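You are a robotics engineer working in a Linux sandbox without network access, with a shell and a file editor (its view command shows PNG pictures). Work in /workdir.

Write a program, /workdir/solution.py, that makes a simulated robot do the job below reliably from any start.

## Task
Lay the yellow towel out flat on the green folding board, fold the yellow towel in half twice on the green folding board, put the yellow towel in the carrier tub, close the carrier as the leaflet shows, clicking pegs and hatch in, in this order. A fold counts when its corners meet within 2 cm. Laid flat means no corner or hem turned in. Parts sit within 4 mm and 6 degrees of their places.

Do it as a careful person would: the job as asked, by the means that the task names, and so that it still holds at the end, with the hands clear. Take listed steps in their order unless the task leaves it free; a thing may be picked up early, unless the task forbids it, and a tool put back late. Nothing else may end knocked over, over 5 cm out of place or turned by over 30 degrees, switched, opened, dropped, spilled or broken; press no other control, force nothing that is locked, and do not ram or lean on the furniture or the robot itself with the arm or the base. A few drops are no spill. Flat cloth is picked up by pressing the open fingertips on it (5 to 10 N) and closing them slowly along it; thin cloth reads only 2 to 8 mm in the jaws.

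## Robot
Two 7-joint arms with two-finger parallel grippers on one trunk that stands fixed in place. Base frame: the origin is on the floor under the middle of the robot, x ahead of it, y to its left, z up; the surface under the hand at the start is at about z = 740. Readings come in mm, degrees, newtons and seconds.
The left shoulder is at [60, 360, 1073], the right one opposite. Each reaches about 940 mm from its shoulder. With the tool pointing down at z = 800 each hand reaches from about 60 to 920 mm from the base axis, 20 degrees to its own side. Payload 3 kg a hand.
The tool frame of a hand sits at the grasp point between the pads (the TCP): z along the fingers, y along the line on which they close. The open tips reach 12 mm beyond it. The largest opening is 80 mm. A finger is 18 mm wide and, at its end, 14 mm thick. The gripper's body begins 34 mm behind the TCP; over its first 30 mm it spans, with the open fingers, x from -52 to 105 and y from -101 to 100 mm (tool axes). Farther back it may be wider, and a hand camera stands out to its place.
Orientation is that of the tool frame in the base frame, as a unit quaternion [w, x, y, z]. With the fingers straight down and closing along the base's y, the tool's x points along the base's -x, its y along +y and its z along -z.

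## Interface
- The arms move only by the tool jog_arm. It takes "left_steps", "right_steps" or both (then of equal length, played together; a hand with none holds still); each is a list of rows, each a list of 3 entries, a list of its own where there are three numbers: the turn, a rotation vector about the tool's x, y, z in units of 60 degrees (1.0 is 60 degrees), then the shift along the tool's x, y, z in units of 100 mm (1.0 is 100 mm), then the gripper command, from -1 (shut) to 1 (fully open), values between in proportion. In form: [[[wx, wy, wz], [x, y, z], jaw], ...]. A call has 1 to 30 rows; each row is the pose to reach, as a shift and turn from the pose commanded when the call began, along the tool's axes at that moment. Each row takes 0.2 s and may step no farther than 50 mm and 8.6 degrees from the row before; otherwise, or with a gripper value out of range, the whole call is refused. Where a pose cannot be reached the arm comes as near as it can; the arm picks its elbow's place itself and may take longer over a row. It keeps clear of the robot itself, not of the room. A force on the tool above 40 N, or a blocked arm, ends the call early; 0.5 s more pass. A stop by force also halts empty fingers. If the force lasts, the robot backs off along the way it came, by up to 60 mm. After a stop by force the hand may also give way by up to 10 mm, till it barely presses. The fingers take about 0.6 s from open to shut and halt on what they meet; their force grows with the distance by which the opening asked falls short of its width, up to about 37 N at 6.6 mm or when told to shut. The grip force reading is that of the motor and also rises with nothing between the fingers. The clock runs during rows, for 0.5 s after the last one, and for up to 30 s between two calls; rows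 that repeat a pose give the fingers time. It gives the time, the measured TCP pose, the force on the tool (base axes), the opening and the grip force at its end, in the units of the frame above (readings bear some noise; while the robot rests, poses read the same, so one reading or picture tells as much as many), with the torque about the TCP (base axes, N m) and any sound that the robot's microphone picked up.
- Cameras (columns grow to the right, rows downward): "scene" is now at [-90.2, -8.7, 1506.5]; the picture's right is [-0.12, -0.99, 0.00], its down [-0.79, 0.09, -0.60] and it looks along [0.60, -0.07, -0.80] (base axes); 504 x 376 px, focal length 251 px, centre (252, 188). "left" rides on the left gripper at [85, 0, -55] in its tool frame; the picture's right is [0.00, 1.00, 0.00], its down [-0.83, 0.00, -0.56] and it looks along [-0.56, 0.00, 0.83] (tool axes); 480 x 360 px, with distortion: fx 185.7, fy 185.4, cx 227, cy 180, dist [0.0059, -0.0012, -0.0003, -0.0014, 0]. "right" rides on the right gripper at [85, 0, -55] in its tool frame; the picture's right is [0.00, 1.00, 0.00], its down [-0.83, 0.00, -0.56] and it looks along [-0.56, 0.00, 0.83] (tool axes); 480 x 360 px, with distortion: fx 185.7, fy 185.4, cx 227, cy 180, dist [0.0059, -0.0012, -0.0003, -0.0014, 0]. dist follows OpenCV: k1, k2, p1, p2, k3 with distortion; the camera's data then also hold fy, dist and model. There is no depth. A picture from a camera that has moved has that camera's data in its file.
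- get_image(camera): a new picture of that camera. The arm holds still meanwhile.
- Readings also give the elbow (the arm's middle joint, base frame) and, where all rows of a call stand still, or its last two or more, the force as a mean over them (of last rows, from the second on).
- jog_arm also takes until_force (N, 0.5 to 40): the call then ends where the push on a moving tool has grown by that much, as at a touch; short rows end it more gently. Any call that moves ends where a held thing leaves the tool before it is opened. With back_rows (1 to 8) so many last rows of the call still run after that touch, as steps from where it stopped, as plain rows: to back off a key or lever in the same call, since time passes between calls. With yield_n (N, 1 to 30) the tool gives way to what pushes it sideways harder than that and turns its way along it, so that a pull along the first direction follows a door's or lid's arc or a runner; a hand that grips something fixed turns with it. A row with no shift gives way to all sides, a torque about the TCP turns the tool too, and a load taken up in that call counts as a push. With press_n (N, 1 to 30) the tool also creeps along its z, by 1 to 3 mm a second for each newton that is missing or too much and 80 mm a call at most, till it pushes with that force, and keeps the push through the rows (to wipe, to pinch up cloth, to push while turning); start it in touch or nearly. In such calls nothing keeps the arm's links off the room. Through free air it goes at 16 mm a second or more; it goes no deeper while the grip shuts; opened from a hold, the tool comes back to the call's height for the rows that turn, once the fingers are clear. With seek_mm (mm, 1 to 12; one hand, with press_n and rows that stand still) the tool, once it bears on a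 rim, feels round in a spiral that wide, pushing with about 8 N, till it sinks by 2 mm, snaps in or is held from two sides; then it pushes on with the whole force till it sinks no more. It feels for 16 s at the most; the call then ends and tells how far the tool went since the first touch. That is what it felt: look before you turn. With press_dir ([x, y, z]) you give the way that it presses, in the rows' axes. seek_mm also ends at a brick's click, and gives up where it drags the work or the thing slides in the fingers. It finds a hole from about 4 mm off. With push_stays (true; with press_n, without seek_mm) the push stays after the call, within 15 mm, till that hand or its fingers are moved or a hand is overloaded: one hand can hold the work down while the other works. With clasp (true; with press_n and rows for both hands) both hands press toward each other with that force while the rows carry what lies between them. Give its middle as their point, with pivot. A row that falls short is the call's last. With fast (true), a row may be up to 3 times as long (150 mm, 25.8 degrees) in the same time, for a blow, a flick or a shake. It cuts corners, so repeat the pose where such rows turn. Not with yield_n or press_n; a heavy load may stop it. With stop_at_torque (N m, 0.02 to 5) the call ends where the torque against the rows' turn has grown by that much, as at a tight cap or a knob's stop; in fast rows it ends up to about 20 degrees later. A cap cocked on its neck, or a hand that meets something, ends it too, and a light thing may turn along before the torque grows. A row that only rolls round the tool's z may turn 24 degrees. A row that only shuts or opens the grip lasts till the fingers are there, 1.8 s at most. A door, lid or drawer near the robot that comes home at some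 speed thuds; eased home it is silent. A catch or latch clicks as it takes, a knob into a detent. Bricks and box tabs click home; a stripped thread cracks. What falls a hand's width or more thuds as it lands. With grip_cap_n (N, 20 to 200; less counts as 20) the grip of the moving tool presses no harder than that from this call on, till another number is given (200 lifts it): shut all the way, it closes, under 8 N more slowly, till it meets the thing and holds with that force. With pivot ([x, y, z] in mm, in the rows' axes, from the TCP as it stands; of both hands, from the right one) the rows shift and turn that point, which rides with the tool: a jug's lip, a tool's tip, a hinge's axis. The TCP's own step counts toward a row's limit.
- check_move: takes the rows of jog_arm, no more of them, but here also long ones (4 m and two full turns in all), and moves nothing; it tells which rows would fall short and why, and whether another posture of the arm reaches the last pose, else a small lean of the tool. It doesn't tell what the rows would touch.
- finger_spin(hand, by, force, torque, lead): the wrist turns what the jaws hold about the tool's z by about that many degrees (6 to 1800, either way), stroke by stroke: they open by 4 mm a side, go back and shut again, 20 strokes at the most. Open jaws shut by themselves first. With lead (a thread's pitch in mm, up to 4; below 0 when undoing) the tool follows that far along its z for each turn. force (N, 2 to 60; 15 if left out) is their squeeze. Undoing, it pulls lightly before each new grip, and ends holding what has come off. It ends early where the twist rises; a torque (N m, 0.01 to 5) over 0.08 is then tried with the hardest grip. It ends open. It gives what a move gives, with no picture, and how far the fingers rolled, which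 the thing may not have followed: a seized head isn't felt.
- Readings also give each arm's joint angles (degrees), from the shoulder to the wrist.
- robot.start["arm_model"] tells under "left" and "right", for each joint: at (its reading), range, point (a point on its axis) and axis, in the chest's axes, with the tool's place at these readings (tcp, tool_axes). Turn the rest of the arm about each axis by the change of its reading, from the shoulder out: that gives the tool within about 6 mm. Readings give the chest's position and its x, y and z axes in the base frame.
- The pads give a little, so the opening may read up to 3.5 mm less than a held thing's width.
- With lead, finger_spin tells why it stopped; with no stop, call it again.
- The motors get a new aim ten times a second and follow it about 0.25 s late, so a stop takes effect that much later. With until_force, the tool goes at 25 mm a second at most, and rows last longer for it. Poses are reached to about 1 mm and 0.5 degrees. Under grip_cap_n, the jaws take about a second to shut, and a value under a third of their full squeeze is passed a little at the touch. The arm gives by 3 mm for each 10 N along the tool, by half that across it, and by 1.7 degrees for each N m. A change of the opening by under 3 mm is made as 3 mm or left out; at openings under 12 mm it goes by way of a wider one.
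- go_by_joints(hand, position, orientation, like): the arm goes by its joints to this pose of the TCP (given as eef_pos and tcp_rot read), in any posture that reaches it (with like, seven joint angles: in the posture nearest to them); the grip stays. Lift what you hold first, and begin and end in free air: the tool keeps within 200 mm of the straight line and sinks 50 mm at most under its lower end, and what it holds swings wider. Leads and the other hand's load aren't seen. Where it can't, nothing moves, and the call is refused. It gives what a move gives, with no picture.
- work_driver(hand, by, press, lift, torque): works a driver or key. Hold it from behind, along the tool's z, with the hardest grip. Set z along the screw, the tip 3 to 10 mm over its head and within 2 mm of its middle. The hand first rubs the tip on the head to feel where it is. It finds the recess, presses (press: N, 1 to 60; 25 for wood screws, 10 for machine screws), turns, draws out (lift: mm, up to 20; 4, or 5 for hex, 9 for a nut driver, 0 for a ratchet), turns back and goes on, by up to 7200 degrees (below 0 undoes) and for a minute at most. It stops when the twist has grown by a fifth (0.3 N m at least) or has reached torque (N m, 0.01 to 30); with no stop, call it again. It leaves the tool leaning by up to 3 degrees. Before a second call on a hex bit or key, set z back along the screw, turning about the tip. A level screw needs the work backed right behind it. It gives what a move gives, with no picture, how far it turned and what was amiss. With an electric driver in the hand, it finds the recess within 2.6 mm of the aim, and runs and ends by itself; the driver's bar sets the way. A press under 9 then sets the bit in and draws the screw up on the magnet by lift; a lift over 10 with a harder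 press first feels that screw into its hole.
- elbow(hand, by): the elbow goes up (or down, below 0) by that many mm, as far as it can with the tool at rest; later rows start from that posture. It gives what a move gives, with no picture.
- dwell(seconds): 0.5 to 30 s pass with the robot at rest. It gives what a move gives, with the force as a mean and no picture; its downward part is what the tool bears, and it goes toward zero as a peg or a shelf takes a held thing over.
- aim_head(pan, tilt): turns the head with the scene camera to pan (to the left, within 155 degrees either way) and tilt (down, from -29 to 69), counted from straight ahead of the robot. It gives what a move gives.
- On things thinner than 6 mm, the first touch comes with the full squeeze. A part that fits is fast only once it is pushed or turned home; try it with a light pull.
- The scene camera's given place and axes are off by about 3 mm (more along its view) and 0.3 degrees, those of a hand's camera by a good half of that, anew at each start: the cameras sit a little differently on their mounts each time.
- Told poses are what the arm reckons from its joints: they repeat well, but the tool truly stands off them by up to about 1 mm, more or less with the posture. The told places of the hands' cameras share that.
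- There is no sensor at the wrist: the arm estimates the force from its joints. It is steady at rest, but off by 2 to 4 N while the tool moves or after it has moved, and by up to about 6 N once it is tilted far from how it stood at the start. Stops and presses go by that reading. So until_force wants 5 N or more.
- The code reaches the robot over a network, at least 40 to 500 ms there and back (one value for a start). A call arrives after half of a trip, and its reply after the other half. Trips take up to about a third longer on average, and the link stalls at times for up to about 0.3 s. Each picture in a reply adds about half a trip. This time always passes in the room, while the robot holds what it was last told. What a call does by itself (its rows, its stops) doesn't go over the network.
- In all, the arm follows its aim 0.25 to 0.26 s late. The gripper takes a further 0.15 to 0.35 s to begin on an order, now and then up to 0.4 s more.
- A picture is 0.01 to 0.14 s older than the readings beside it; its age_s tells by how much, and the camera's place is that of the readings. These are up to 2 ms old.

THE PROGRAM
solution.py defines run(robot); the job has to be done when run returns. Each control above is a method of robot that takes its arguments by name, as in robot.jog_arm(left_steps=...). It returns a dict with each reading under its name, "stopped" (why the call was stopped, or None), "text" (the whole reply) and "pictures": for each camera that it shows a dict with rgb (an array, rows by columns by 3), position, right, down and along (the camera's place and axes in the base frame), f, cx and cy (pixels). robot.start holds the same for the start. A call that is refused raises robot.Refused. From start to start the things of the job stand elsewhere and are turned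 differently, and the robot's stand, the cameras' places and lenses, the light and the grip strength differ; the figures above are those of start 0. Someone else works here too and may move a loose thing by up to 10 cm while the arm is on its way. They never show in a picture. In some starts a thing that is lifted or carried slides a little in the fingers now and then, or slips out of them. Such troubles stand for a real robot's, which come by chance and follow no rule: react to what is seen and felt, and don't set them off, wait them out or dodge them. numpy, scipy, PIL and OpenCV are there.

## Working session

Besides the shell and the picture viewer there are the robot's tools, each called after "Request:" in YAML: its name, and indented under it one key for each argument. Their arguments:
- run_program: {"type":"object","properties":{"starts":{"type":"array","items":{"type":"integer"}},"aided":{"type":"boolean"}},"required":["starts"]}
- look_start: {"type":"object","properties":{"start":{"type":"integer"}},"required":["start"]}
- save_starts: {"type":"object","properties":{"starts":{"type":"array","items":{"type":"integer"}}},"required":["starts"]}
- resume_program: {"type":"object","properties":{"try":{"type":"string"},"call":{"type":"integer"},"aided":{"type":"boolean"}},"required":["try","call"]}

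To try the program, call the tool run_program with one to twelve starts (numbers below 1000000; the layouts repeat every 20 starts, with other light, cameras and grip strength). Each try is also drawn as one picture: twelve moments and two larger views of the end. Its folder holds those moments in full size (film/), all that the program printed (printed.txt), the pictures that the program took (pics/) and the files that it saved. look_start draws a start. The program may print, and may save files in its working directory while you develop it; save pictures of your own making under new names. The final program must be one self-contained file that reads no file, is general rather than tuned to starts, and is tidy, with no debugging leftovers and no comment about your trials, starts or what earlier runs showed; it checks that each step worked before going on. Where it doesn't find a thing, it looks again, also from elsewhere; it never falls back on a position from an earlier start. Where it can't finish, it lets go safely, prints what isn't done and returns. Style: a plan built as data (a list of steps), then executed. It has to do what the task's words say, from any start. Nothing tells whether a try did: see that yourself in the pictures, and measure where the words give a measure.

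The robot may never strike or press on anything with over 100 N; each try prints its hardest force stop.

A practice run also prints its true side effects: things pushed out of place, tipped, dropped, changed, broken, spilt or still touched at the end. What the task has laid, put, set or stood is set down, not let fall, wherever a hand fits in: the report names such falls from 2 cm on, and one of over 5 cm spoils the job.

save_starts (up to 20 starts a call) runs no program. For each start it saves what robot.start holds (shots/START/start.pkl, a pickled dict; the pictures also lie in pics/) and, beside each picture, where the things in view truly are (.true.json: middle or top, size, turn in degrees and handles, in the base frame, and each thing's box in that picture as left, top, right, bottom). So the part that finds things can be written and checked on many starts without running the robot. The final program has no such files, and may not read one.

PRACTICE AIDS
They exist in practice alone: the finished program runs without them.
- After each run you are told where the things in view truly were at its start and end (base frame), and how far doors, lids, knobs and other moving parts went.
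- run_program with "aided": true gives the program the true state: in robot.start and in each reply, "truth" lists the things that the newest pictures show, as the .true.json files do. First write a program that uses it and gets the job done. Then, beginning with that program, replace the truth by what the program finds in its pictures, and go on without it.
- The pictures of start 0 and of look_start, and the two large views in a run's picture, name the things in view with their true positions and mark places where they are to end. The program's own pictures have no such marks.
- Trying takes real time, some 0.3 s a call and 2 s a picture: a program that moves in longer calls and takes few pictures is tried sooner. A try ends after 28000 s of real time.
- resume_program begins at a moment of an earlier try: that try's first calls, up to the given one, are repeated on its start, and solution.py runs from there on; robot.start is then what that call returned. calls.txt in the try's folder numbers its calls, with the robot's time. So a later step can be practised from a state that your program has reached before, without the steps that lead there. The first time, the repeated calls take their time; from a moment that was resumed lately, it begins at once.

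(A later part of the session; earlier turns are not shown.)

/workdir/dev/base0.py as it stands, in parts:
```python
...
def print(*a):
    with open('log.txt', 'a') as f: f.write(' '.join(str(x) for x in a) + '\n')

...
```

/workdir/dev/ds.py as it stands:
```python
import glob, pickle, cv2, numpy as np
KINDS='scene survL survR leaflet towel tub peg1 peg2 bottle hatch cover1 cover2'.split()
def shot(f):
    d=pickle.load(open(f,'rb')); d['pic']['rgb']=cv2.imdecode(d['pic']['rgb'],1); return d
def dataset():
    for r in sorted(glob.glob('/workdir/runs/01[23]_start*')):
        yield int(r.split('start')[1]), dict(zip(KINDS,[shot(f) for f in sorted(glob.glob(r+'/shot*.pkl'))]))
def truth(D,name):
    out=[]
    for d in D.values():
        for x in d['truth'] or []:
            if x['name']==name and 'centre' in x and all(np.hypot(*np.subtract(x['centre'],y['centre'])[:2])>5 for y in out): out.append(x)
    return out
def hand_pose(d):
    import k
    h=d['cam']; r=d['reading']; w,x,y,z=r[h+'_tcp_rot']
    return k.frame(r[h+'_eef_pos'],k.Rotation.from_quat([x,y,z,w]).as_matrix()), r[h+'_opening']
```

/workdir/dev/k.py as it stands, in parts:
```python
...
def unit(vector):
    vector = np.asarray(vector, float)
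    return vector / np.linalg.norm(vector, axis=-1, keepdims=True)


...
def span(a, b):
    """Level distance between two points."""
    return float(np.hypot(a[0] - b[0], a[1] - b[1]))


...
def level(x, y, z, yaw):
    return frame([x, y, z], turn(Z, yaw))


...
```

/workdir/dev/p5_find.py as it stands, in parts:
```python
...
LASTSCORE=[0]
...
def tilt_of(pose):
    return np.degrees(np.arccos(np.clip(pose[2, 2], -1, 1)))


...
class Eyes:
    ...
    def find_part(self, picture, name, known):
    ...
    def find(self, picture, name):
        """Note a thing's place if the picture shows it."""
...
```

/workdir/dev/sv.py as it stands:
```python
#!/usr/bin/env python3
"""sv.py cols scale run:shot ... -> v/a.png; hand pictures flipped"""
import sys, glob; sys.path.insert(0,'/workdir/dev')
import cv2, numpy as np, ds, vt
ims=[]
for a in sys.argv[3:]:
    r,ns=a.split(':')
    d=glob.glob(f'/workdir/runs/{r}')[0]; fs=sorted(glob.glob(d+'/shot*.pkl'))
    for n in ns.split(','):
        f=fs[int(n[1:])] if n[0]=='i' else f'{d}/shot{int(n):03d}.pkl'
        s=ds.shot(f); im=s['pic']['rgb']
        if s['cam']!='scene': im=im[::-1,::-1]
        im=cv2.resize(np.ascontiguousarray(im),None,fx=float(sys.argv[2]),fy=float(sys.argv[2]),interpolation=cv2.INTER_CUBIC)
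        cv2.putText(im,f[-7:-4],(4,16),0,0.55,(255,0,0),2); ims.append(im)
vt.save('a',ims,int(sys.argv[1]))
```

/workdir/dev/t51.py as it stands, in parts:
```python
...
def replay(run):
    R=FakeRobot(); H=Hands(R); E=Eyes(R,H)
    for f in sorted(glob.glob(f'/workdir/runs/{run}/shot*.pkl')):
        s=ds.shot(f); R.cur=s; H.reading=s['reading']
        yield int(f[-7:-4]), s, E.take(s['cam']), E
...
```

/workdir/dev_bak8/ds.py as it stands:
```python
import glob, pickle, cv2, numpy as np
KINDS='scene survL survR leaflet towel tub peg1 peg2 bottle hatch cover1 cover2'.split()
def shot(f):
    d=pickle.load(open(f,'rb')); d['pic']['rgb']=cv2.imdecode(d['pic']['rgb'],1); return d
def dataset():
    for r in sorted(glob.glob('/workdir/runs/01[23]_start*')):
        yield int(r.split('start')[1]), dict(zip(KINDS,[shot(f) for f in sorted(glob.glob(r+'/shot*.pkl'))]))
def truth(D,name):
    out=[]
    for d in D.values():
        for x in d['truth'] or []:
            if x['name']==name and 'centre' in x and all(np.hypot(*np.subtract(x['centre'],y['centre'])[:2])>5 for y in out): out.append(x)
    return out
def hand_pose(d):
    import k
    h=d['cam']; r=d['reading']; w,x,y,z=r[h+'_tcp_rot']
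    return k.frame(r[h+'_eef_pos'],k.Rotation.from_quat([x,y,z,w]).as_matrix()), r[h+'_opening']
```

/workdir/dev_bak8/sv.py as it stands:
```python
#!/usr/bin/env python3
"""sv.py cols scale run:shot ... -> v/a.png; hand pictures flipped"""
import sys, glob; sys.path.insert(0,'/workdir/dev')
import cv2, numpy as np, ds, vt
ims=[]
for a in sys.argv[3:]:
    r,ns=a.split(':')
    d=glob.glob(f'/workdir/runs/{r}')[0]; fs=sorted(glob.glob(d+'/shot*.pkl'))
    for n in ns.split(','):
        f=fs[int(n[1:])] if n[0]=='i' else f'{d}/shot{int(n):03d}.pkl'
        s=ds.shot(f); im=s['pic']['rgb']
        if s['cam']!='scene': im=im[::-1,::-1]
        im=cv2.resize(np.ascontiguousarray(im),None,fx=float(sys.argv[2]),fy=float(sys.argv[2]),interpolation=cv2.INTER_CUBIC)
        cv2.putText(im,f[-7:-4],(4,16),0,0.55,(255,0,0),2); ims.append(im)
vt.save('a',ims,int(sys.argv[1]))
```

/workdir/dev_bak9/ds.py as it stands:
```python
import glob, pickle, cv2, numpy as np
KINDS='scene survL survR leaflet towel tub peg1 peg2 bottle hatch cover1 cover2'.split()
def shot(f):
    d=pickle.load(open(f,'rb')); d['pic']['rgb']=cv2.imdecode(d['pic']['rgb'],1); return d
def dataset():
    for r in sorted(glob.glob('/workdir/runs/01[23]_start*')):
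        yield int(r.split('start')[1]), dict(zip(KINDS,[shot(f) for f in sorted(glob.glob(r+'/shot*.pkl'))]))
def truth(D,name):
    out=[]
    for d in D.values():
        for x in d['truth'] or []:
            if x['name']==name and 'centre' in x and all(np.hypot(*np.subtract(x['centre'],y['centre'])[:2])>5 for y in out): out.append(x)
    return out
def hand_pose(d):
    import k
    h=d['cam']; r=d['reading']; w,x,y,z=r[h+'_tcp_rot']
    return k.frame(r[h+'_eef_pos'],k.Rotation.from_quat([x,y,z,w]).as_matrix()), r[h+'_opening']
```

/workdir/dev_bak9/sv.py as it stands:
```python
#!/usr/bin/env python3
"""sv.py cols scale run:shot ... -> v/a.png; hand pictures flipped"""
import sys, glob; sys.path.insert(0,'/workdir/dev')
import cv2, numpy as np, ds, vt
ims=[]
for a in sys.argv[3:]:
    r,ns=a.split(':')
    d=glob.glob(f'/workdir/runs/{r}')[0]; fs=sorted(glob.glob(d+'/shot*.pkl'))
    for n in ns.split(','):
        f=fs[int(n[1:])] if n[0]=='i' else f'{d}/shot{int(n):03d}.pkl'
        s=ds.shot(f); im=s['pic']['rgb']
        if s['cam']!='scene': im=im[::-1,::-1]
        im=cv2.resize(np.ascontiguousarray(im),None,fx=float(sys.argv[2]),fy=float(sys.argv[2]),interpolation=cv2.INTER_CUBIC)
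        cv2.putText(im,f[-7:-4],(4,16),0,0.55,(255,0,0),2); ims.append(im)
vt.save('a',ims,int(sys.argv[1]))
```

```bash
cd /workdir/dev; cat devtail.py build.sh strip.py d6.py rp.py t91.py t92.py t51.py f2.sh sec.sh
```

```text
# ================================================================ development only
import pickle, time, traceback, builtins
def log(*a):
    with open('log.txt', 'a') as f:
        f.write(' '.join(np.array2string(x, precision=1, suppress_small=True, max_line_width=300, separator=',').replace(' ', '').replace('\n', '') if isinstance(x, np.ndarray) else f'{x:.1f}' if isinstance(x, float) else str(x) for x in a) + '\n')
class Spy:
    def __init__(s, robot):
        s.r, s.start, s.Refused, s.n, s.last, s.truth = robot, robot.start, robot.Refused, 0, robot.start, robot.start.get('truth')
    def __getattr__(s, name):
        def call(**kw):
            s.n += 1
            try:
                r = getattr(s.r, name)(**kw)
            except s.Refused as e:
                log(f'#{s.n}', name, 'REFUSED', str(e)[:200], np.round(kw.get('like', 0)).astype(int)); raise
            if name == 'get_image':
                if 'truth' in r: s.truth = r['truth']
                p = dict(r['pictures'][kw['camera']]); p['rgb'] = cv2.imencode('.png', p['rgb'])[1]
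                pickle.dump(dict(cam=kw['camera'], pic=p, truth=r.get('truth'), reading={k: v for k, v in s.last.items() if k not in ('pictures', 'truth', 'text')}), open(f'shot{s.n:03d}.pkl', 'wb'))
                log(f'#{s.n} picture', kw['camera'])
            elif 'time' in r:
                s.last = r
                hs = [kw['hand']] if 'hand' in kw else [h for h in HANDS if h + '_steps' in kw]
                extra = {k: v for k, v in kw.items() if k not in ('left_steps', 'right_steps', 'hand', 'position', 'orientation', 'like')}
                for h in hs:
                    log(f'#{s.n} t{r["time"]:.0f}', name[:3], h[0], np.array(r[h + '_eef_pos']), 'F', np.array(r[h + '_contact_force']).round().astype(int), 'op', r[h + '_opening'], 'g', round(r[h + '_gripper_force']), 'J', np.round(r[h + '_joint angles']).astype(int), ('like %s' % np.round(kw['like']).astype(int).tolist()) if 'like' in kw and np.abs(np.array(kw['like']) - r[h + '_joint angles']).max() > 8 else '', extra or '')
                for l in r['text'].split('\n'):
                    if not l.startswith(('left_', 'right_', 'chest', 'head', 'time', 'left joints', 'right joints', 'truth', 'stops so far')): log('    |', l[:260])
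            return r
        return call
    def true(s, name):
        t = [x for x in s.truth or [] if x['name'] == name]
        t = [x for x in t if 'centre' in x] or [dict(x, centre=x['top']) for x in t]
        return t or [x for x in s.start.get('truth') or [] if x['name'] == name and 'centre' in x]
    def towel(s):
        t = [x for x in s.truth or [] if x['name'] == 'yellow towel' and 'own_corners' in x]
        if t:
            C = np.array(t[0]['own_corners']); d = lambda i, j: round(float(np.linalg.norm((C[i] - C[j])[:2])), 1)
            g = max(d(i, j) for i in range(4) for j in range(4)); I = lambda v: v.round().astype(int)
            if g < 80: log('   TRUE4 BL', I(C[1]), 'TL', I(C[2] - C[1]), 'TR', I(C[3] - C[1]), 'BR', I(C[0] - C[1]), 'GAP', g)
            elif d(1, 2) < 80: log('   TRUE2 B', I(C[[1, 0], :2]), 'T-B', I((C[[2, 3]] - C[[1, 0]])[:, :2]))
            else: log('   TRUE1', I(C[[2, 3, 0, 1], :2]), 'z', C[2, 2], t[0]['top_z'], t[0]['lies_open'] * 100)
MODEL = {'left': {'at': [4.62, 5.75, 3.71, 122.81, -0.43, 51.37, 8.68], 'range': [[-164.0, 164.0], [-99.0, 99.0], [-164.0, 164.0], [6.0, 174.0], [-164.0, 164.0], [-33.0, 179.0], [-209.0, 119.0]], 'point': [[60.0, 360.0, 0.0], [60.0, 360.0, 0.0], [91.6, 357.4, 314.4], [172.8, 345.5, 306.2], [520.6, 293.5, 131.4], [520.6, 293.5, 131.4], [607.8, 280.3, 24.5]], 'axis': [[0.0, 0.0, -1.0], [0.0806, 0.9967, 0.0], [-0.0999, 0.0081, -0.995], [0.1447, 0.9895, -0.0065], [-0.7732, 0.1172, 0.6232], [0.1494, 0.9888, -0.0006], [-0.0013, 0.0008, 1.0]], 'slides': [False, False, False, False, False, False, False], 'tcp': [607.9, 280.2, -75.5], 'tool_axes': [[-1.0, -0.0015, -0.0013], [-0.0015, 1.0, -0.0008], [0.0013, -0.0008, -1.0]]}, 'right': {'at': [15.6, 4.52, 5.15, 116.25, -0.47, 59.26, 20.98], 'range': [[-164.0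, 164.0], [-99.0, 99.0], [-164.0, 164.0], [6.0, 174.0], [-164.0, 164.0], [-33.0, 179.0], [-209.0, 119.0]], 'point': [[60.0, -360.0, 0.0], [60.0, -360.0, 0.0], [84.0, -353.3, 315.0], [160.9, -324.1, 308.6], [508.6, -191.5, 183.1], [508.6, -191.5, 183.1], [590.8, -160.0, 76.1]], 'axis': [[0.0, 0.0, 1.0], [-0.2689, 0.9632, 0.0], [0.0758, 0.0212, 0.9969], [-0.3541, 0.9352, 0.0071], [0.8025, 0.3077, -0.5113], [-0.358, 0.9337, 0.0], [-0.0001, -0.0001, -1.0]], 'slides': [False, False, False, False, False, False, False], 'tcp': [590.8, -160.0, -23.9], 'tool_axes': [[-1.0, 0.0, 0.0001], [0.0, 1.0, -0.0001], [-0.0001, -0.0001, -1.0]]}}
def resumed(robot):
    """Hands etc. for a resumed try; things from the truth."""
    robot = Spy(robot)
    r = robot.dwell(seconds=0.5); robot.start = dict(r, arm_model=MODEL)
    H = Hands(robot); E = Eyes(robot, H)
    for h in HANDS: H.grip[h] = min(80, max(0, round(H.opening(h))))
    return robot, H, E, Towel(H, E), Parts(H, E)
NAMES = {'cover': 'carrier cover', 'tub': 'carrier tub', 'peg': 'cover peg', 'hatch': 'feeding hatch', 'bottle': 'drinking bottle'}
def report(robot, H, *names):
    for n in names:
        log('   TRUE', n, *[np.round(t['centre']).astype(int) for t in robot.true(NAMES[kind_of(n)])])
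cd /workdir/dev; cat p0_head.py p1_geometry.py p2_camera.py p3_arm.py p4_robot.py p5_find.py $(ls p[6-9]*.py 2>/dev/null) > k.py
[ -n "$1" ] && cat k.py devtail.py $1 > ../solution.py
printf '\ndef log(*a): print(*[np.round(x,1) if isinstance(x,(float,np.ndarray)) else x for x in a])\n' >> k.py
import re, glob, sys, ast
src = ''.join(open(f).read() for f in sorted(glob.glob('/workdir/dev/p[0-9]_*.py')))
src = re.sub(r"    def snap\(self, hand, tag\):\n.*\n\n", "", src)
out = []
for line in src.split('\n'):
    s = line.strip()
    if s.startswith(('log(', 'LASTSCORE', 'self.eyes.robot.towel()', 'self.snap(')) or re.match(r'if [^:]*: log\(', s):
        continue
    out.append(line)
src = '\n'.join(out)
src = re.sub(r'\n{4,}', '\n\n\n', src).rstrip('\n') + '\n'
tree = ast.parse(src)
assert not re.search(r'(?<![.\w])log\(', src.replace('log(red', '').replace('log(blue', '')), 'log left'
for bad in ('LASTSCORE', 'traceback', 'truth', 'pickle', 'open('):
    assert bad not in src, bad
names = {n.id for n in ast.walk(tree) if isinstance(n, ast.Name) and isinstance(n.ctx, ast.Load)} | {n.attr for n in ast.walk(tree) if isinstance(n, ast.Attribute)}
strings = {n.value for n in ast.walk(tree) if isinstance(n, ast.Constant) and isinstance(n.value, str)}
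for n in ast.walk(tree):
    if isinstance(n, (ast.FunctionDef, ast.ClassDef)) and n.name not in names | strings and n.name not in ('__init__', 'run'):
        print('unused def', n.name)
    if isinstance(n, ast.FunctionDef):
        loads = {m.id for m in ast.walk(n) if isinstance(m, ast.Name) and isinstance(m.ctx, ast.Load)}
        for m in ast.walk(n):
            if isinstance(m, ast.Name) and isinstance(m.ctx, ast.Store) and m.id not in loads and m.id != '_':
                print('unused local', n.name, m.id)
        for a in n.args.args:
            if a.arg not in loads and a.arg != 'self':
                print('unused arg', n.name, a.arg)
for n in tree.body:
    if isinstance(n, ast.Assign):
        for m in ast.walk(n):
            if isinstance(m, ast.Name) and isinstance(m.ctx, ast.Store) and m.id not in names:
                print('unused global', m.id)
loaded = {n.attr for n in ast.walk(tree) if isinstance(n, ast.Attribute) and isinstance(n.ctx, ast.Load)}
for n in ast.walk(tree):
    if isinstance(n, ast.Attribute) and isinstance(n.ctx, ast.Store) and n.attr not in loaded | strings:
        print('unused attr', n.attr)
print('lines', src.count('\n'), 'long', sum(len(l) > 120 for l in src.split('\n')), 'max', max(map(len, src.split('\n'))))
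open(sys.argv[1] if len(sys.argv) > 1 else '/workdir/solution.py', 'w').write(src)
def run(robot):
    robot = Spy(robot); job = Job(robot)
    left = job.execute(PLAN)
    if left and len(left) > 6:
        log('NOT DONE', left[0].words); left = job.execute(PLAN[-6:])
    log('END', robot.n, robot.last['time'], [s.words for s in left])
    print(len(left), 'steps left')
import sys, glob, json, pickle; sys.path.insert(0,'/workdir/dev')
import numpy as np, cv2, k
from k import *
class FakeRobot:
    def __init__(s): s.start=pickle.load(open('/workdir/shots/0/start.pkl','rb'))
    def get_image(s,camera): return {'pictures':{camera:s.cur}}
a=np.radians(CAMERA_LEAN)
M=np.array([[0,1,0],[-np.cos(a),0,-np.sin(a)],[-np.sin(a),0,np.cos(a)]])
def replay(run, lo=0, hi=9999, first=6):
    R=FakeRobot(); H=Hands(R); E=Eyes(R,H); H.reading=dict(H.reading)
    for i,f in enumerate(sorted(glob.glob(f'/workdir/runs/{run}/pics/*.png'))[3:]):
        n,cam=f.split('/')[-1][:-4].split('_'); n=int(n)
        if not (lo<=n<=hi or i<first): continue
        raw=json.load(open(f[:-4]+'.json')); raw['rgb']=cv2.imread(f)[...,::-1]; R.cur=raw
        if cam!='scene':
            Rm=Rotation.from_matrix(np.array([raw['right'],raw['down'],raw['along']]).T@M)
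            x,y,z,w=Rm.as_quat(); H.reading[cam+'_tcp_rot']=[w,x,y,z]; H.reading[cam+'_eef_pos']=raw['position']-Rm.as_matrix()@CAMERA_AT; H.reading[cam+'_opening']=80
        yield n,cam,E.take(cam),E
def show(p): return None if p is None else (np.round(p[:3,3],1).tolist(), round(heading(p[:,0]),1), 'up', np.round(np.degrees(p[:2,2]),1).tolist())
if __name__=='__main__':
    for n,cam,pic,E in replay(sys.argv[1],int(sys.argv[2]),int(sys.argv[3])):
        for name in sys.argv[4:]:
            ok=E.find(pic,name); print(n,cam,name,ok,round(k.LASTSCORE[0],2),show(E.things.get(name)))
from t51 import *
import cv2, collections
R=collections.defaultdict(list)
for run in sys.argv[1:]:
    for n,s,pic,E in replay(run):
        T=[t for t in s['truth'] or [] if t['name']=='feeding hatch' and 'centre' in t]
        if not T or s['cam']=='scene' or pic.opening<79: continue
        t=T[0]; c=np.array(t['centre'])
        if np.linalg.norm(pic.position-c)>215 or c[2]>800 or t.get('tilt',0)>5: continue
        core,mask=part_masks(pic,'hatch'); b=-pic.chroma[...,1]
        true=frame([c[0],c[1],c[2]+5.7]); out=[]
        for i,m in enumerate((mask,np.minimum(mask,np.clip((b-0.2)/0.35,0,1)),np.minimum(mask,np.clip((b-0.25)/0.3,0,1)),np.minimum(mask,np.clip((b-0.3)/0.3,0,1)))):
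            pose,sc=fit_part(pic,m,'hatch',true); e=(pose-true)[:2,3]
            R[c[2]<773,i].append([*e,sc]); out+=[e.round(1),round(sc,2)]
        if c[2]<773: print(run,n,*out)
for k in sorted(R): a=np.array(R[k]); print(k,len(a),'rms',np.sqrt((a[:,:2]**2).sum(1).mean()).round(2),'score',a[:,2].mean().round(2),a[:,2].min().round(2))
from t51 import *
for run in sys.argv[1:]:
    for n,s,pic,E in replay(run):
        T=[t for t in s['truth'] or [] if t['name']=='drinking bottle' and 'centre' in t]
        if not T or s['cam']=='scene' or pic.opening<79 or n<280: continue
        t=T[0]; c=np.array(t['centre'])
        if np.linalg.norm(pic.position-c)>215 or c[2]>775: continue
        core,mask=part_masks(pic,'bottle')
        best=max((fit_part(pic,mask,'bottle',lying(*(c[:2]-14*toward(y)[:2]),c[2],y)) for y in (t['yaw']+90,t['yaw']-90,t['yaw'],t['yaw']+180)),key=lambda f:f[1])
        pose,sc=best; ax=-pose[:3,2]; e=pose[:3,3]+14*ax-c
        print(run,n,'board' if c[2]>765 else 'table','ax',round(e@ax,1),'lat',round(e@np.cross(Z,ax),1),'score',round(sc,2),'view along',round(unit(c-pic.position)@ax,2))
import sys, glob, re; sys.path.insert(0,'/workdir/dev')
import numpy as np, ds, pickle
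import k
from k import *
class FakeRobot:
    def __init__(s): s.start=pickle.load(open('/workdir/shots/0/start.pkl','rb'))
    def get_image(s,camera): return {'pictures':{camera:s.cur['pic']}}
def replay(run):
    R=FakeRobot(); H=Hands(R); E=Eyes(R,H)
    for f in sorted(glob.glob(f'/workdir/runs/{run}/shot*.pkl')):
        s=ds.shot(f); R.cur=s; H.reading=s['reading']
        yield int(f[-7:-4]), s, E.take(s['cam']), E
if __name__=='__main__':
    for run in sorted(glob.glob('/workdir/runs/'+sys.argv[1]+'*')):
        run=run.split('/')[-1]; out=[]; T={}
        for i,(n,s,pic,E) in enumerate(replay(run)):
            for t in s['truth'] or []:
                if 'centre' in t and 'block' in t['name']: T[t['name']]=t
            got=''
            for name in ['leaflet', 'peg-block', 'bottle-block', *list(HOMES)[1:],'board','tub','cover']:
                got+=name[0].upper() if E.find(pic,name) else '-'
            out.append(got)
            if i==2: break
        print(run,out,{k:np.round(v[:3,3]).astype(int).tolist() for k,v in E.things.items() if 'block' in k or k=='hatch'},[(k,t['centre']) for k,t in T.items()])
for r in /workdir/runs/$1*; do echo "$(basename $r | sed s/_start/:/) $(sed -n '/== bring the corners of the first/,/== make room/p' $r/log.txt | grep -E 'TRUE2' | head -4| sed -e 's/.*T-B //' | tr '\n' ' ')"; sed -n '/== bring the corners of the second/,/== put the towel/p' $r/log.txt | grep -E 'TRUE4|TOP' | head -${2:-10} | sed -e 's/.*\] TL/   TL/' -e 's/TOP \[[^]]*\]/top/' -e 's/crease \[[^]]*\]/cr/' | paste - - ;  echo "   tub $(grep TRUE4 $r/log.txt | tail -1 | sed -e 's/.*\] TL/TL/') $(grep STOW $r/log.txt | sed 's/.*\] //' | tr '\n' ' ')"; done
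#!/bin/bash
# sec.sh RUN from to : log lines between calls
awk -v a=$2 -v b=$3 '/^#/{n=substr($1,2)+0} n>=a && n<=b' /workdir/runs/$1/log.txt | grep -v ' picture ' | sed -e "s/, 'press_dir.*//" -e 's/; the commanded pose.*//' -e 's/the force on the tool changed by as much as was asked/until/' | cut -c1-${4:-170}
```

```bash
cd /workdir/dev; sh build.sh; python3 - <<'E'
import ds,glob
s=ds.shot(sorted(glob.glob('/workdir/runs/065_start234/shot*.pkl'))[-3])
for t in s['truth']: print({k:v for k,v in t.items() if k not in('handles',)})
E
grep -n "^#.*picture\|==\|PLAN\|TROUBLE\|CORR\|CHECK" /workdir/runs/065_start233/log.txt | tail -70
```

```text
{'name': 'yellow towel', 'centre': [546.0, 419.0, 760.0], 'corners': [[482.0, 462.0, 763.0], [472.0, 347.0, 761.0], [631.0, 361.0, 755.0], [626.0, 492.0, 756.0]], 'top_z': 785.0, 'own_corners': [[617.0, 495.0, 762.0], [614.0, 487.0, 747.0], [626.0, 488.0, 751.0], [626.0, 492.0, 756.0]], 'lies_open': 0.24}
{'name': 'green folding board', 'top': [538.0, 98.0, 756.0], 'size': [400.0, 290.0], 'yaw': 90.0}
{'name': 'carrier cover', 'centre': [549.0, 427.0, 848.0], 'size': [204.0, 318.0, 110.0], 'yaw': -90.0, 'tilt': 0, 'foot_top_z': [793.0, 903.0]}
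{'name': 'drinking bottle', 'centre': [741.0, 155.0, 757.0], 'size': [34.0, 34.0, 92.0], 'yaw': -9.0, 'tilt': 90, 'foot_top_z': [740.0, 774.0]}
{'name': 'cover peg', 'centre': [783.0, 55.0, 750.0], 'size': [20.0, 20.0, 35.0], 'yaw': 1.0, 'tilt': 90, 'foot_top_z': [740.0, 760.0]}
{'name': 'cover peg', 'centre': [749.0, 8.0, 757.0], 'size': [20.0, 20.0, 35.0], 'yaw': 61.0, 'tilt': 180, 'foot_top_z': [740.0, 775.0]}
{'name': 'feeding hatch', 'centre': [756.0, -188.0, 776.0], 'size': [56.0, 56.0, 28.0], 'yaw': 86.0, 'tilt': 0, 'foot_top_z': [762.0, 789.0]}
{'name': 'leaflet', 'centre': [921.0, 78.0, 873.0], 'size': [420.0, 193.0, 265.0], 'yaw': -89.0, 'tilt': 0, 'foot_top_z': [740.0, 1005.0]}
{'name': 'bottle block', 'centre': [759.0, -155.0, 757.0], 'size': [140.0, 64.0, 34.0], 'yaw': -94.0, 'tilt': 0, 'foot_top_z': [740.0, 774.0]}
{'name': 'green folding board', 'centre': [538.0, 98.0, 748.0], 'size': [410.0, 300.0, 16.0], 'yaw': -90.0, 'tilt': 0, 'foot_top_z': [740.0, 756.0]}
{'name': 'peg block', 'centre': [735.0, 313.0, 751.0], 'size': [100.0, 56.0, 22.0], 'yaw': -90.0, 'tilt': 0, 'foot_top_z': [740.0, 762.0]}
284:PLAN cover direct 1.5 best 1.5 right home take z [0,0,-10] 1.0 put z [0,0,-10] 0.6 w 14 40
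286:#215 picture right
287:PLAN cover direct 1.6 best 1.6 right home take z [0,0,-10] 1.0 put z [0,0,-10] 0.6 w 14 40
292:#220 picture right
293:CORR cover [0.1,0.3,0.] 0.1 93.3
313:#237 picture left
314:CHECK cover [2.5,-0.9,0.] 96.9 
315:== click the near peg in 237
317:#239 picture left
320:#242 picture left
321:PLAN peg near direct inf best 8.8 left [550.,406.3,876.] take z [1,-2,-10] 0.2 put z [0,-3,-10] 0.1 w 20.0 40.0
325:#246 picture left
326:CORR peg near [0.4,0.3,0.] 1.1 88.7
340:#259 picture left
341:PLAN peg near direct 7.0 best 7.0 left home take z [0,-10,-1] 1.9 put z [1,0,-10] 5.2 w 20.0 40.0
344:#262 picture left
347:#265 picture left
365:#282 picture left
375:== click the far peg in 285
380:#290 picture left
383:#293 picture left
384:PLAN peg far direct inf best 2.8 left [488.3,406.1,876.] take z [2,0,-10] 0.1 put z [-2,0,-10] 0.0 w 35 53
388:#297 picture left
389:CORR peg far [-0.6,-0.3,0.] 0.2 90.0
403:#310 picture left
404:PLAN peg far direct 0.9 best 0.9 left home take z [0,-9,-3] 0.9 put z [-3,0,-9] 0.1 w 20.0 40.0
407:#313 picture left
408:CORR peg far [-0.5,-0.,0.] 0.0 93.3
417:#322 picture left
428:== click the hatch in 326
432:#330 picture left
438:#336 picture right
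439:PLAN hatch direct 0.1 best 0.1 right home take z [2,1,-10] 0.1 put z [1,2,-10] 0.1 w 20.0 40.0
443:#340 picture right
444:CORR hatch [1.,0.6,0.] 0.0 94.4
454:TROUBLE Trouble('the right hand was stopped in row 2 (right hand): the held thing left the tool; the commanded pose is now the measured one') 
462:== click the hatch in 355
466:#359 picture left
468:#361 picture scene
470:#363 picture left
471:PLAN hatch direct 0.2 best 0.2 right home take z [0,3,-10] 0.1 put z [1,2,-10] 0.1 w 20.0 40.0
476:#368 picture right
477:CORR hatch [-1.5,-2.8,0.] 0.0 86.9
484:#375 picture right
498:TROUBLE Trouble('the hatch does not go in') 
505:== click the hatch in 384
509:#388 picture left
511:#390 picture left
512:PLAN hatch direct 0.2 best 0.2 right home take z [2,2,-10] 0.1 put z [1,2,-10] 0.1 w 20.0 40.0
517:#395 picture right
518:CORR hatch [0.2,0.8,0.] 0.0 78.3
525:#402 picture right
539:TROUBLE Trouble('the hatch does not go in') 
546:== click the hatch in 411
550:#415 picture left
552:#417 picture left
553:PLAN hatch direct 0.2 best 0.2 right home take z [-1,2,-10] 0.1 put z [1,2,-10] 0.1 w 20.0 40.0
558:#422 picture right
559:CORR hatch [-0.9,-2.,0.] 0.0 92.0
566:#429 picture right
584:== stand the bottle in the cover 436
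589:#441 picture left
594:#446 picture right
595:PLAN bottle direct 0.8 best 0.8 right home take z [4,0,-9] 0.3 put z [-3,9,-4] 0.5 w 34.0 54.0
599:#450 picture right
600:CORR bottle [2.7,-0.1,0.] 0.0 93.8
609:#459 picture right
620:#467 picture left
621:CHECK bottle [-0.5,-1.3,0.] 88.3 
622:== take the hands away 467
```

```bash
cd /workdir/dev; cat > t98.py <<'E'
from t51 import *
import collections
NM={'cover peg':'peg','feeding hatch':'hatch','drinking bottle':'bottle'}
cnt=collections.Counter()
for run in sys.argv[1:]:
    for i,(n,s,pic,E) in enumerate(replay(run)):
        T=[t for t in s['truth'] or [] if 'centre' in t]
        for t in T:
            c=t['centre']; z=t.get('foot_top_z',[0])[0]
            nm={'green folding board':'board','carrier cover':'cover','peg block':'peg-block','bottle block':'bottle-block'}.get(t['name'])
            if nm=='cover':
                pose=level(c[0],c[1],z,t['yaw']+90)
                if z>790 and pose[0,0]<0: pose=pose@level(0,0,0,180)
                E.things[nm]=pose
            elif nm=='board': E.things[nm]=level(c[0],c[1],740,t['yaw']+90)
            elif nm: E.things[nm]=level(c[0],c[1],740,t['yaw'])
        if i<3: E.find(pic,'leaflet')
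        if s['cam']=='scene' or pic.opening<79 or 'cover' not in E.things or E.things['cover'][2,3]<790: continue
        for t in T:
            kind=NM.get(t['name'])
            if not kind: continue
            c=np.array(t['centre']); d=np.linalg.norm(pic.position-c)
            if d>215 or unit(c-pic.position)@pic.axes[2]<0.9: continue
            if kind=='peg' and 798<c[2]<806: continue
            name={'peg':'peg near'}.get(kind,kind)
            pose=E.find_part(pic,name,[])
            if pose is None: print(run,n,kind,'NONE',c,t['tilt'],round(k.LASTSCORE[0],2)); cnt['none']+=1; continue
            alts=[u for u in T if u['name']==t['name']]
            u=min(alts,key=lambda u:span(u['centre'],pose[:3,3]))
            e=span(u['centre'],pose[:3,3])
            if abs(tilt_of(pose)-u['tilt'])>20 or e>(17 if abs(u['tilt']-90)<40 else 6):
                print(run,n,kind,'BAD',u['centre'],u['tilt'],pose[:3,3].round(),round(tilt_of(pose)),round(k.LASTSCORE[0],2)); cnt['bad']+=1
            else: cnt[kind]+=1
print(cnt)
E
grep -n "self.axes\|self.along\|self.rot" p2_camera.py | head -5
(python3 t98.py $(cd ../runs; ls -d 063_*) > /tmp/a.txt 2>&1 &  python3 t98.py $(cd ../runs; ls -d 065_*) > /tmp/b.txt 2>&1; wait); cat /tmp/a.txt /tmp/b.txt
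```

```text
8:        self.axes = unit([raw['right'], raw['down'], raw['along']])
21:        local = (np.asarray(points, float) - self.position) @ self.axes.T
32:        return flat @ self.axes[:2] + self.axes[2]
68:        local = (points - self.position) @ self.axes.T
063_start133 273 peg NONE [547. 409. 876.] 90 0.05
063_start133 324 peg NONE [474. 407. 876.] 90 0
063_start157 218 peg NONE [544. 409. 876.] 90 0.05
063_start157 269 peg NONE [545. 409. 876.] 90 0.06
063_start160 223 peg NONE [546. 409. 876.] 90 0.05
063_start160 273 peg NONE [483. 407. 876.] 90 0
063_start161 219 peg NONE [511. 203. 876.] 91 0.05
063_start161 263 peg NONE [575. 361. 876.] 90 0
063_start161 313 bottle BAD [801.0, -411.0, 757.0] 90 [ 818. -407.  757.] 90 0.87
063_start162 248 peg NONE [557. 504. 876.] 90 0.05
063_start162 296 peg NONE [636. 504. 876.] 90 0
063_start165 239 peg NONE [639. 504. 876.] 90 0.05
063_start165 282 peg NONE [560. 503. 876.] 90 0
063_start166 240 peg NONE [648. 167. 876.] 90 0.05
063_start166 287 peg NONE [508. 309. 876.] 90 0
063_start166 339 bottle BAD [743.0, 16.0, 757.0] 90 [756.  29. 757.] 90 0.83
063_start168 298 peg NONE [484. 509. 876.] 90 0.05
063_start168 342 peg NONE [546. 511. 876.] 90 0.05
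063_start168 367 bottle NONE [635. -87. 790.] 0 0.05
063_start171 251 peg NONE [604. 267. 876.] 90 0.05
063_start171 293 peg NONE [538. 407. 876.] 90 0
063_start171 349 bottle BAD [781.0, -300.0, 757.0] 90 [ 785. -283.  757.] 90 0.89
063_start174 232 peg NONE [511. 505. 876.] 90 0.05
063_start174 278 peg NONE [511. 506. 876.] 90 0
063_start176 244 peg NONE [598. 167. 876.] 90 0.05
063_start176 284 peg NONE [543. 309. 876.] 90 0
063_start179 258 peg NONE [512. 218. 876.] 90 0.05
063_start179 300 peg NONE [584. 360. 876.] 90 0
Counter({'peg': 78, 'bottle': 55, 'hatch': 32, 'none': 25, 'bad': 3})
065_start226 268 peg NONE [645. 156. 876.] 90 0.05
065_start226 342 peg NONE [510. 297. 876.] 90 0
065_start227 252 peg NONE [585. 497. 876.] 90 0.05
065_start227 297 peg NONE [512. 496. 876.] 90 0
065_start232 247 peg NONE [565. 449. 876.] 90 0.05
065_start232 289 peg NONE [631. 448. 876.] 90 0
065_start232 409 bottle NONE [679. 381. 882.] 0 0.42
065_start233 262 peg NONE [551. 399. 876.] 90 0.05
065_start233 313 peg NONE [489. 397. 876.] 90 0
065_start233 446 bottle BAD [640.0, -365.0, 757.0] 90 [ 623. -363.  757.] 90 0.86
065_start235 219 peg NONE [556. 163. 876.] 90 0.05
065_start235 262 peg NONE [554. 305. 876.] 90 0.05
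065_start235 311 bottle BAD [630.0, -101.0, 757.0] 90 [630. -82. 757.] 90 0.86
065_start236 236 peg NONE [463. 156. 876.] 90 0.05
065_start236 282 peg NONE [541. 298. 876.] 90 0
065_start237 268 peg NONE [543. 396. 876.] 90 0.05
065_start237 322 peg NONE [546. 396. 876.] 90 0.05
065_start237 394 bottle NONE [532. 328. 882.] 0 0.42
065_start238 246 peg NONE [538. 448. 876.] 90 0
065_start238 288 peg NONE [531. 447. 876.] 90 0
065_start238 332 peg NONE [531. 448. 876.] 90 0
065_start239 243 peg NONE [509. 206. 876.] 90 0.05
065_start239 284 peg NONE [584. 349. 876.] 90 0
065_start239 358 bottle NONE [634. 280. 882.] 0 0.41
065_start240 227 peg NONE [546. 400. 876.] 90 0.05
065_start240 270 bottle BAD [643.0, 29.0, 757.0] 90 [654.  14. 757.] 90 0.76
065_start240 277 bottle BAD [643.0, 29.0, 757.0] 90 [654.  13. 757.] 90 0.77
065_start240 281 bottle BAD [643.0, 29.0, 757.0] 90 [655.  14. 757.] 90 0.83
065_start240 297 peg NONE [528. 398. 876.] 90 0
065_start241 207 peg NONE [508. 210. 876.] 90 0.05
065_start241 249 peg NONE [588. 352. 876.] 90 0
065_start241 304 bottle BAD [801.0, -411.0, 757.0] 90 [ 819. -407.  757.] 90 0.88
065_start241 339 bottle BAD [791.0, -383.0, 757.0] 90 [ 808. -378.  757.] 90 0.87
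Counter({'peg': 88, 'bottle': 50, 'hatch': 28, 'none': 26, 'bad': 7})
```

```bash
cd /workdir/dev; for r in 232:400 237:385 239:350; do ./sec.sh 065_start${r%:*} ${r#*:} 999 130 | grep -v "^    |" | tail -8; grep "picture" ../runs/065_start${r%:*}/log.txt | tail -3; done; python3 sv.py 3 1 065_start232:409 065_start237:394 065_start239:358
```

```text
#405 t896 jog l [678.6,398.8,954.9] F [0,0,1] op 80.0 g 0 J [-25,26,13,104,36,66,-122]  
#406 t897 jog l [678.6,398.9,988.2] F [0,0,0] op 80.0 g 0 J [-25,23,13,103,36,69,-120]  
#407 t901 go_ l [690.6,380.,1009.4] F [0,-1,1] op 80.0 g 0 J [2,29,-5,85,2,84,-3]  
#408 t902 jog l [690.8,381.6,992.5] F [-1,1,2] op 80.0 g 0 J [2,29,-5,86,2,82,-3]  
CHECK bottle [-3.4,0.5,0.] 87.8 
== take the hands away 409
#410 t906 go_ l [159.3,960.1,1080.1] F [1,1,0] op 80.0 g 0 J [-74,10,-7,104,2,66,-2]  
END 410 905.6 []
#392 picture left
#401 picture left
#409 picture left
#391 t860 go_ r [766.,-483.6,1026.2] F [-1,-1,0] op 53.9 g 0 J [-16,28,-1,90,39,60,33]  
#392 t863 go_ r [159.2,-959.,1079.8] F [0,-2,0] op 53.9 g 0 J [-74,10,-7,105,2,66,-2]  
#393 t867 go_ l [545.2,327.3,992.2] F [0,0,-2] op 80.0 g 0 J [6,4,-3,123,1,70,3]  
CHECK bottle [-5.,0.3,0.] 88.1 
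#395 t869 go_ l [487.7,327.,1002.5] F [2,0,-2] op 80.0 g 0 J [6,5,-2,120,2,88,3]  
== take the hands away 396
#397 t873 go_ l [159.4,960.6,1080.2] F [2,0,-1] op 80.0 g 0 J [-74,10,-7,104,2,66,-2]  
END 397 873.1 []
#386 picture right
#394 picture left
#396 picture left
#355 t762 go_ r [779.1,-540.5,1022.4] F [2,1,0] op 53.8 g 0 J [-21,35,1,80,35,64,36]  
#356 t765 go_ r [161.3,-960.,1080.] F [2,0,0] op 53.8 g 0 J [-74,10,-6,104,1,66,-1]  
#357 t769 go_ l [647.2,279.7,992.8] F [-1,-1,0] op 79.7 g 0 J [10,22,-4,98,3,78,6]  
CHECK bottle [-5.,0.2,0.] 87.5 
#359 t771 go_ l [588.8,279.8,1002.8] F [1,-1,2] op 79.7 g 0 J [10,23,-3,95,5,96,6]  
== take the hands away 360
#361 t775 go_ l [159.3,961.,1079.9] F [-1,-1,0] op 79.7 g 0 J [-74,10,-7,104,1,66,-1]  
END 361 775.1 []
#349 picture right
#358 picture left
#360 picture left
```

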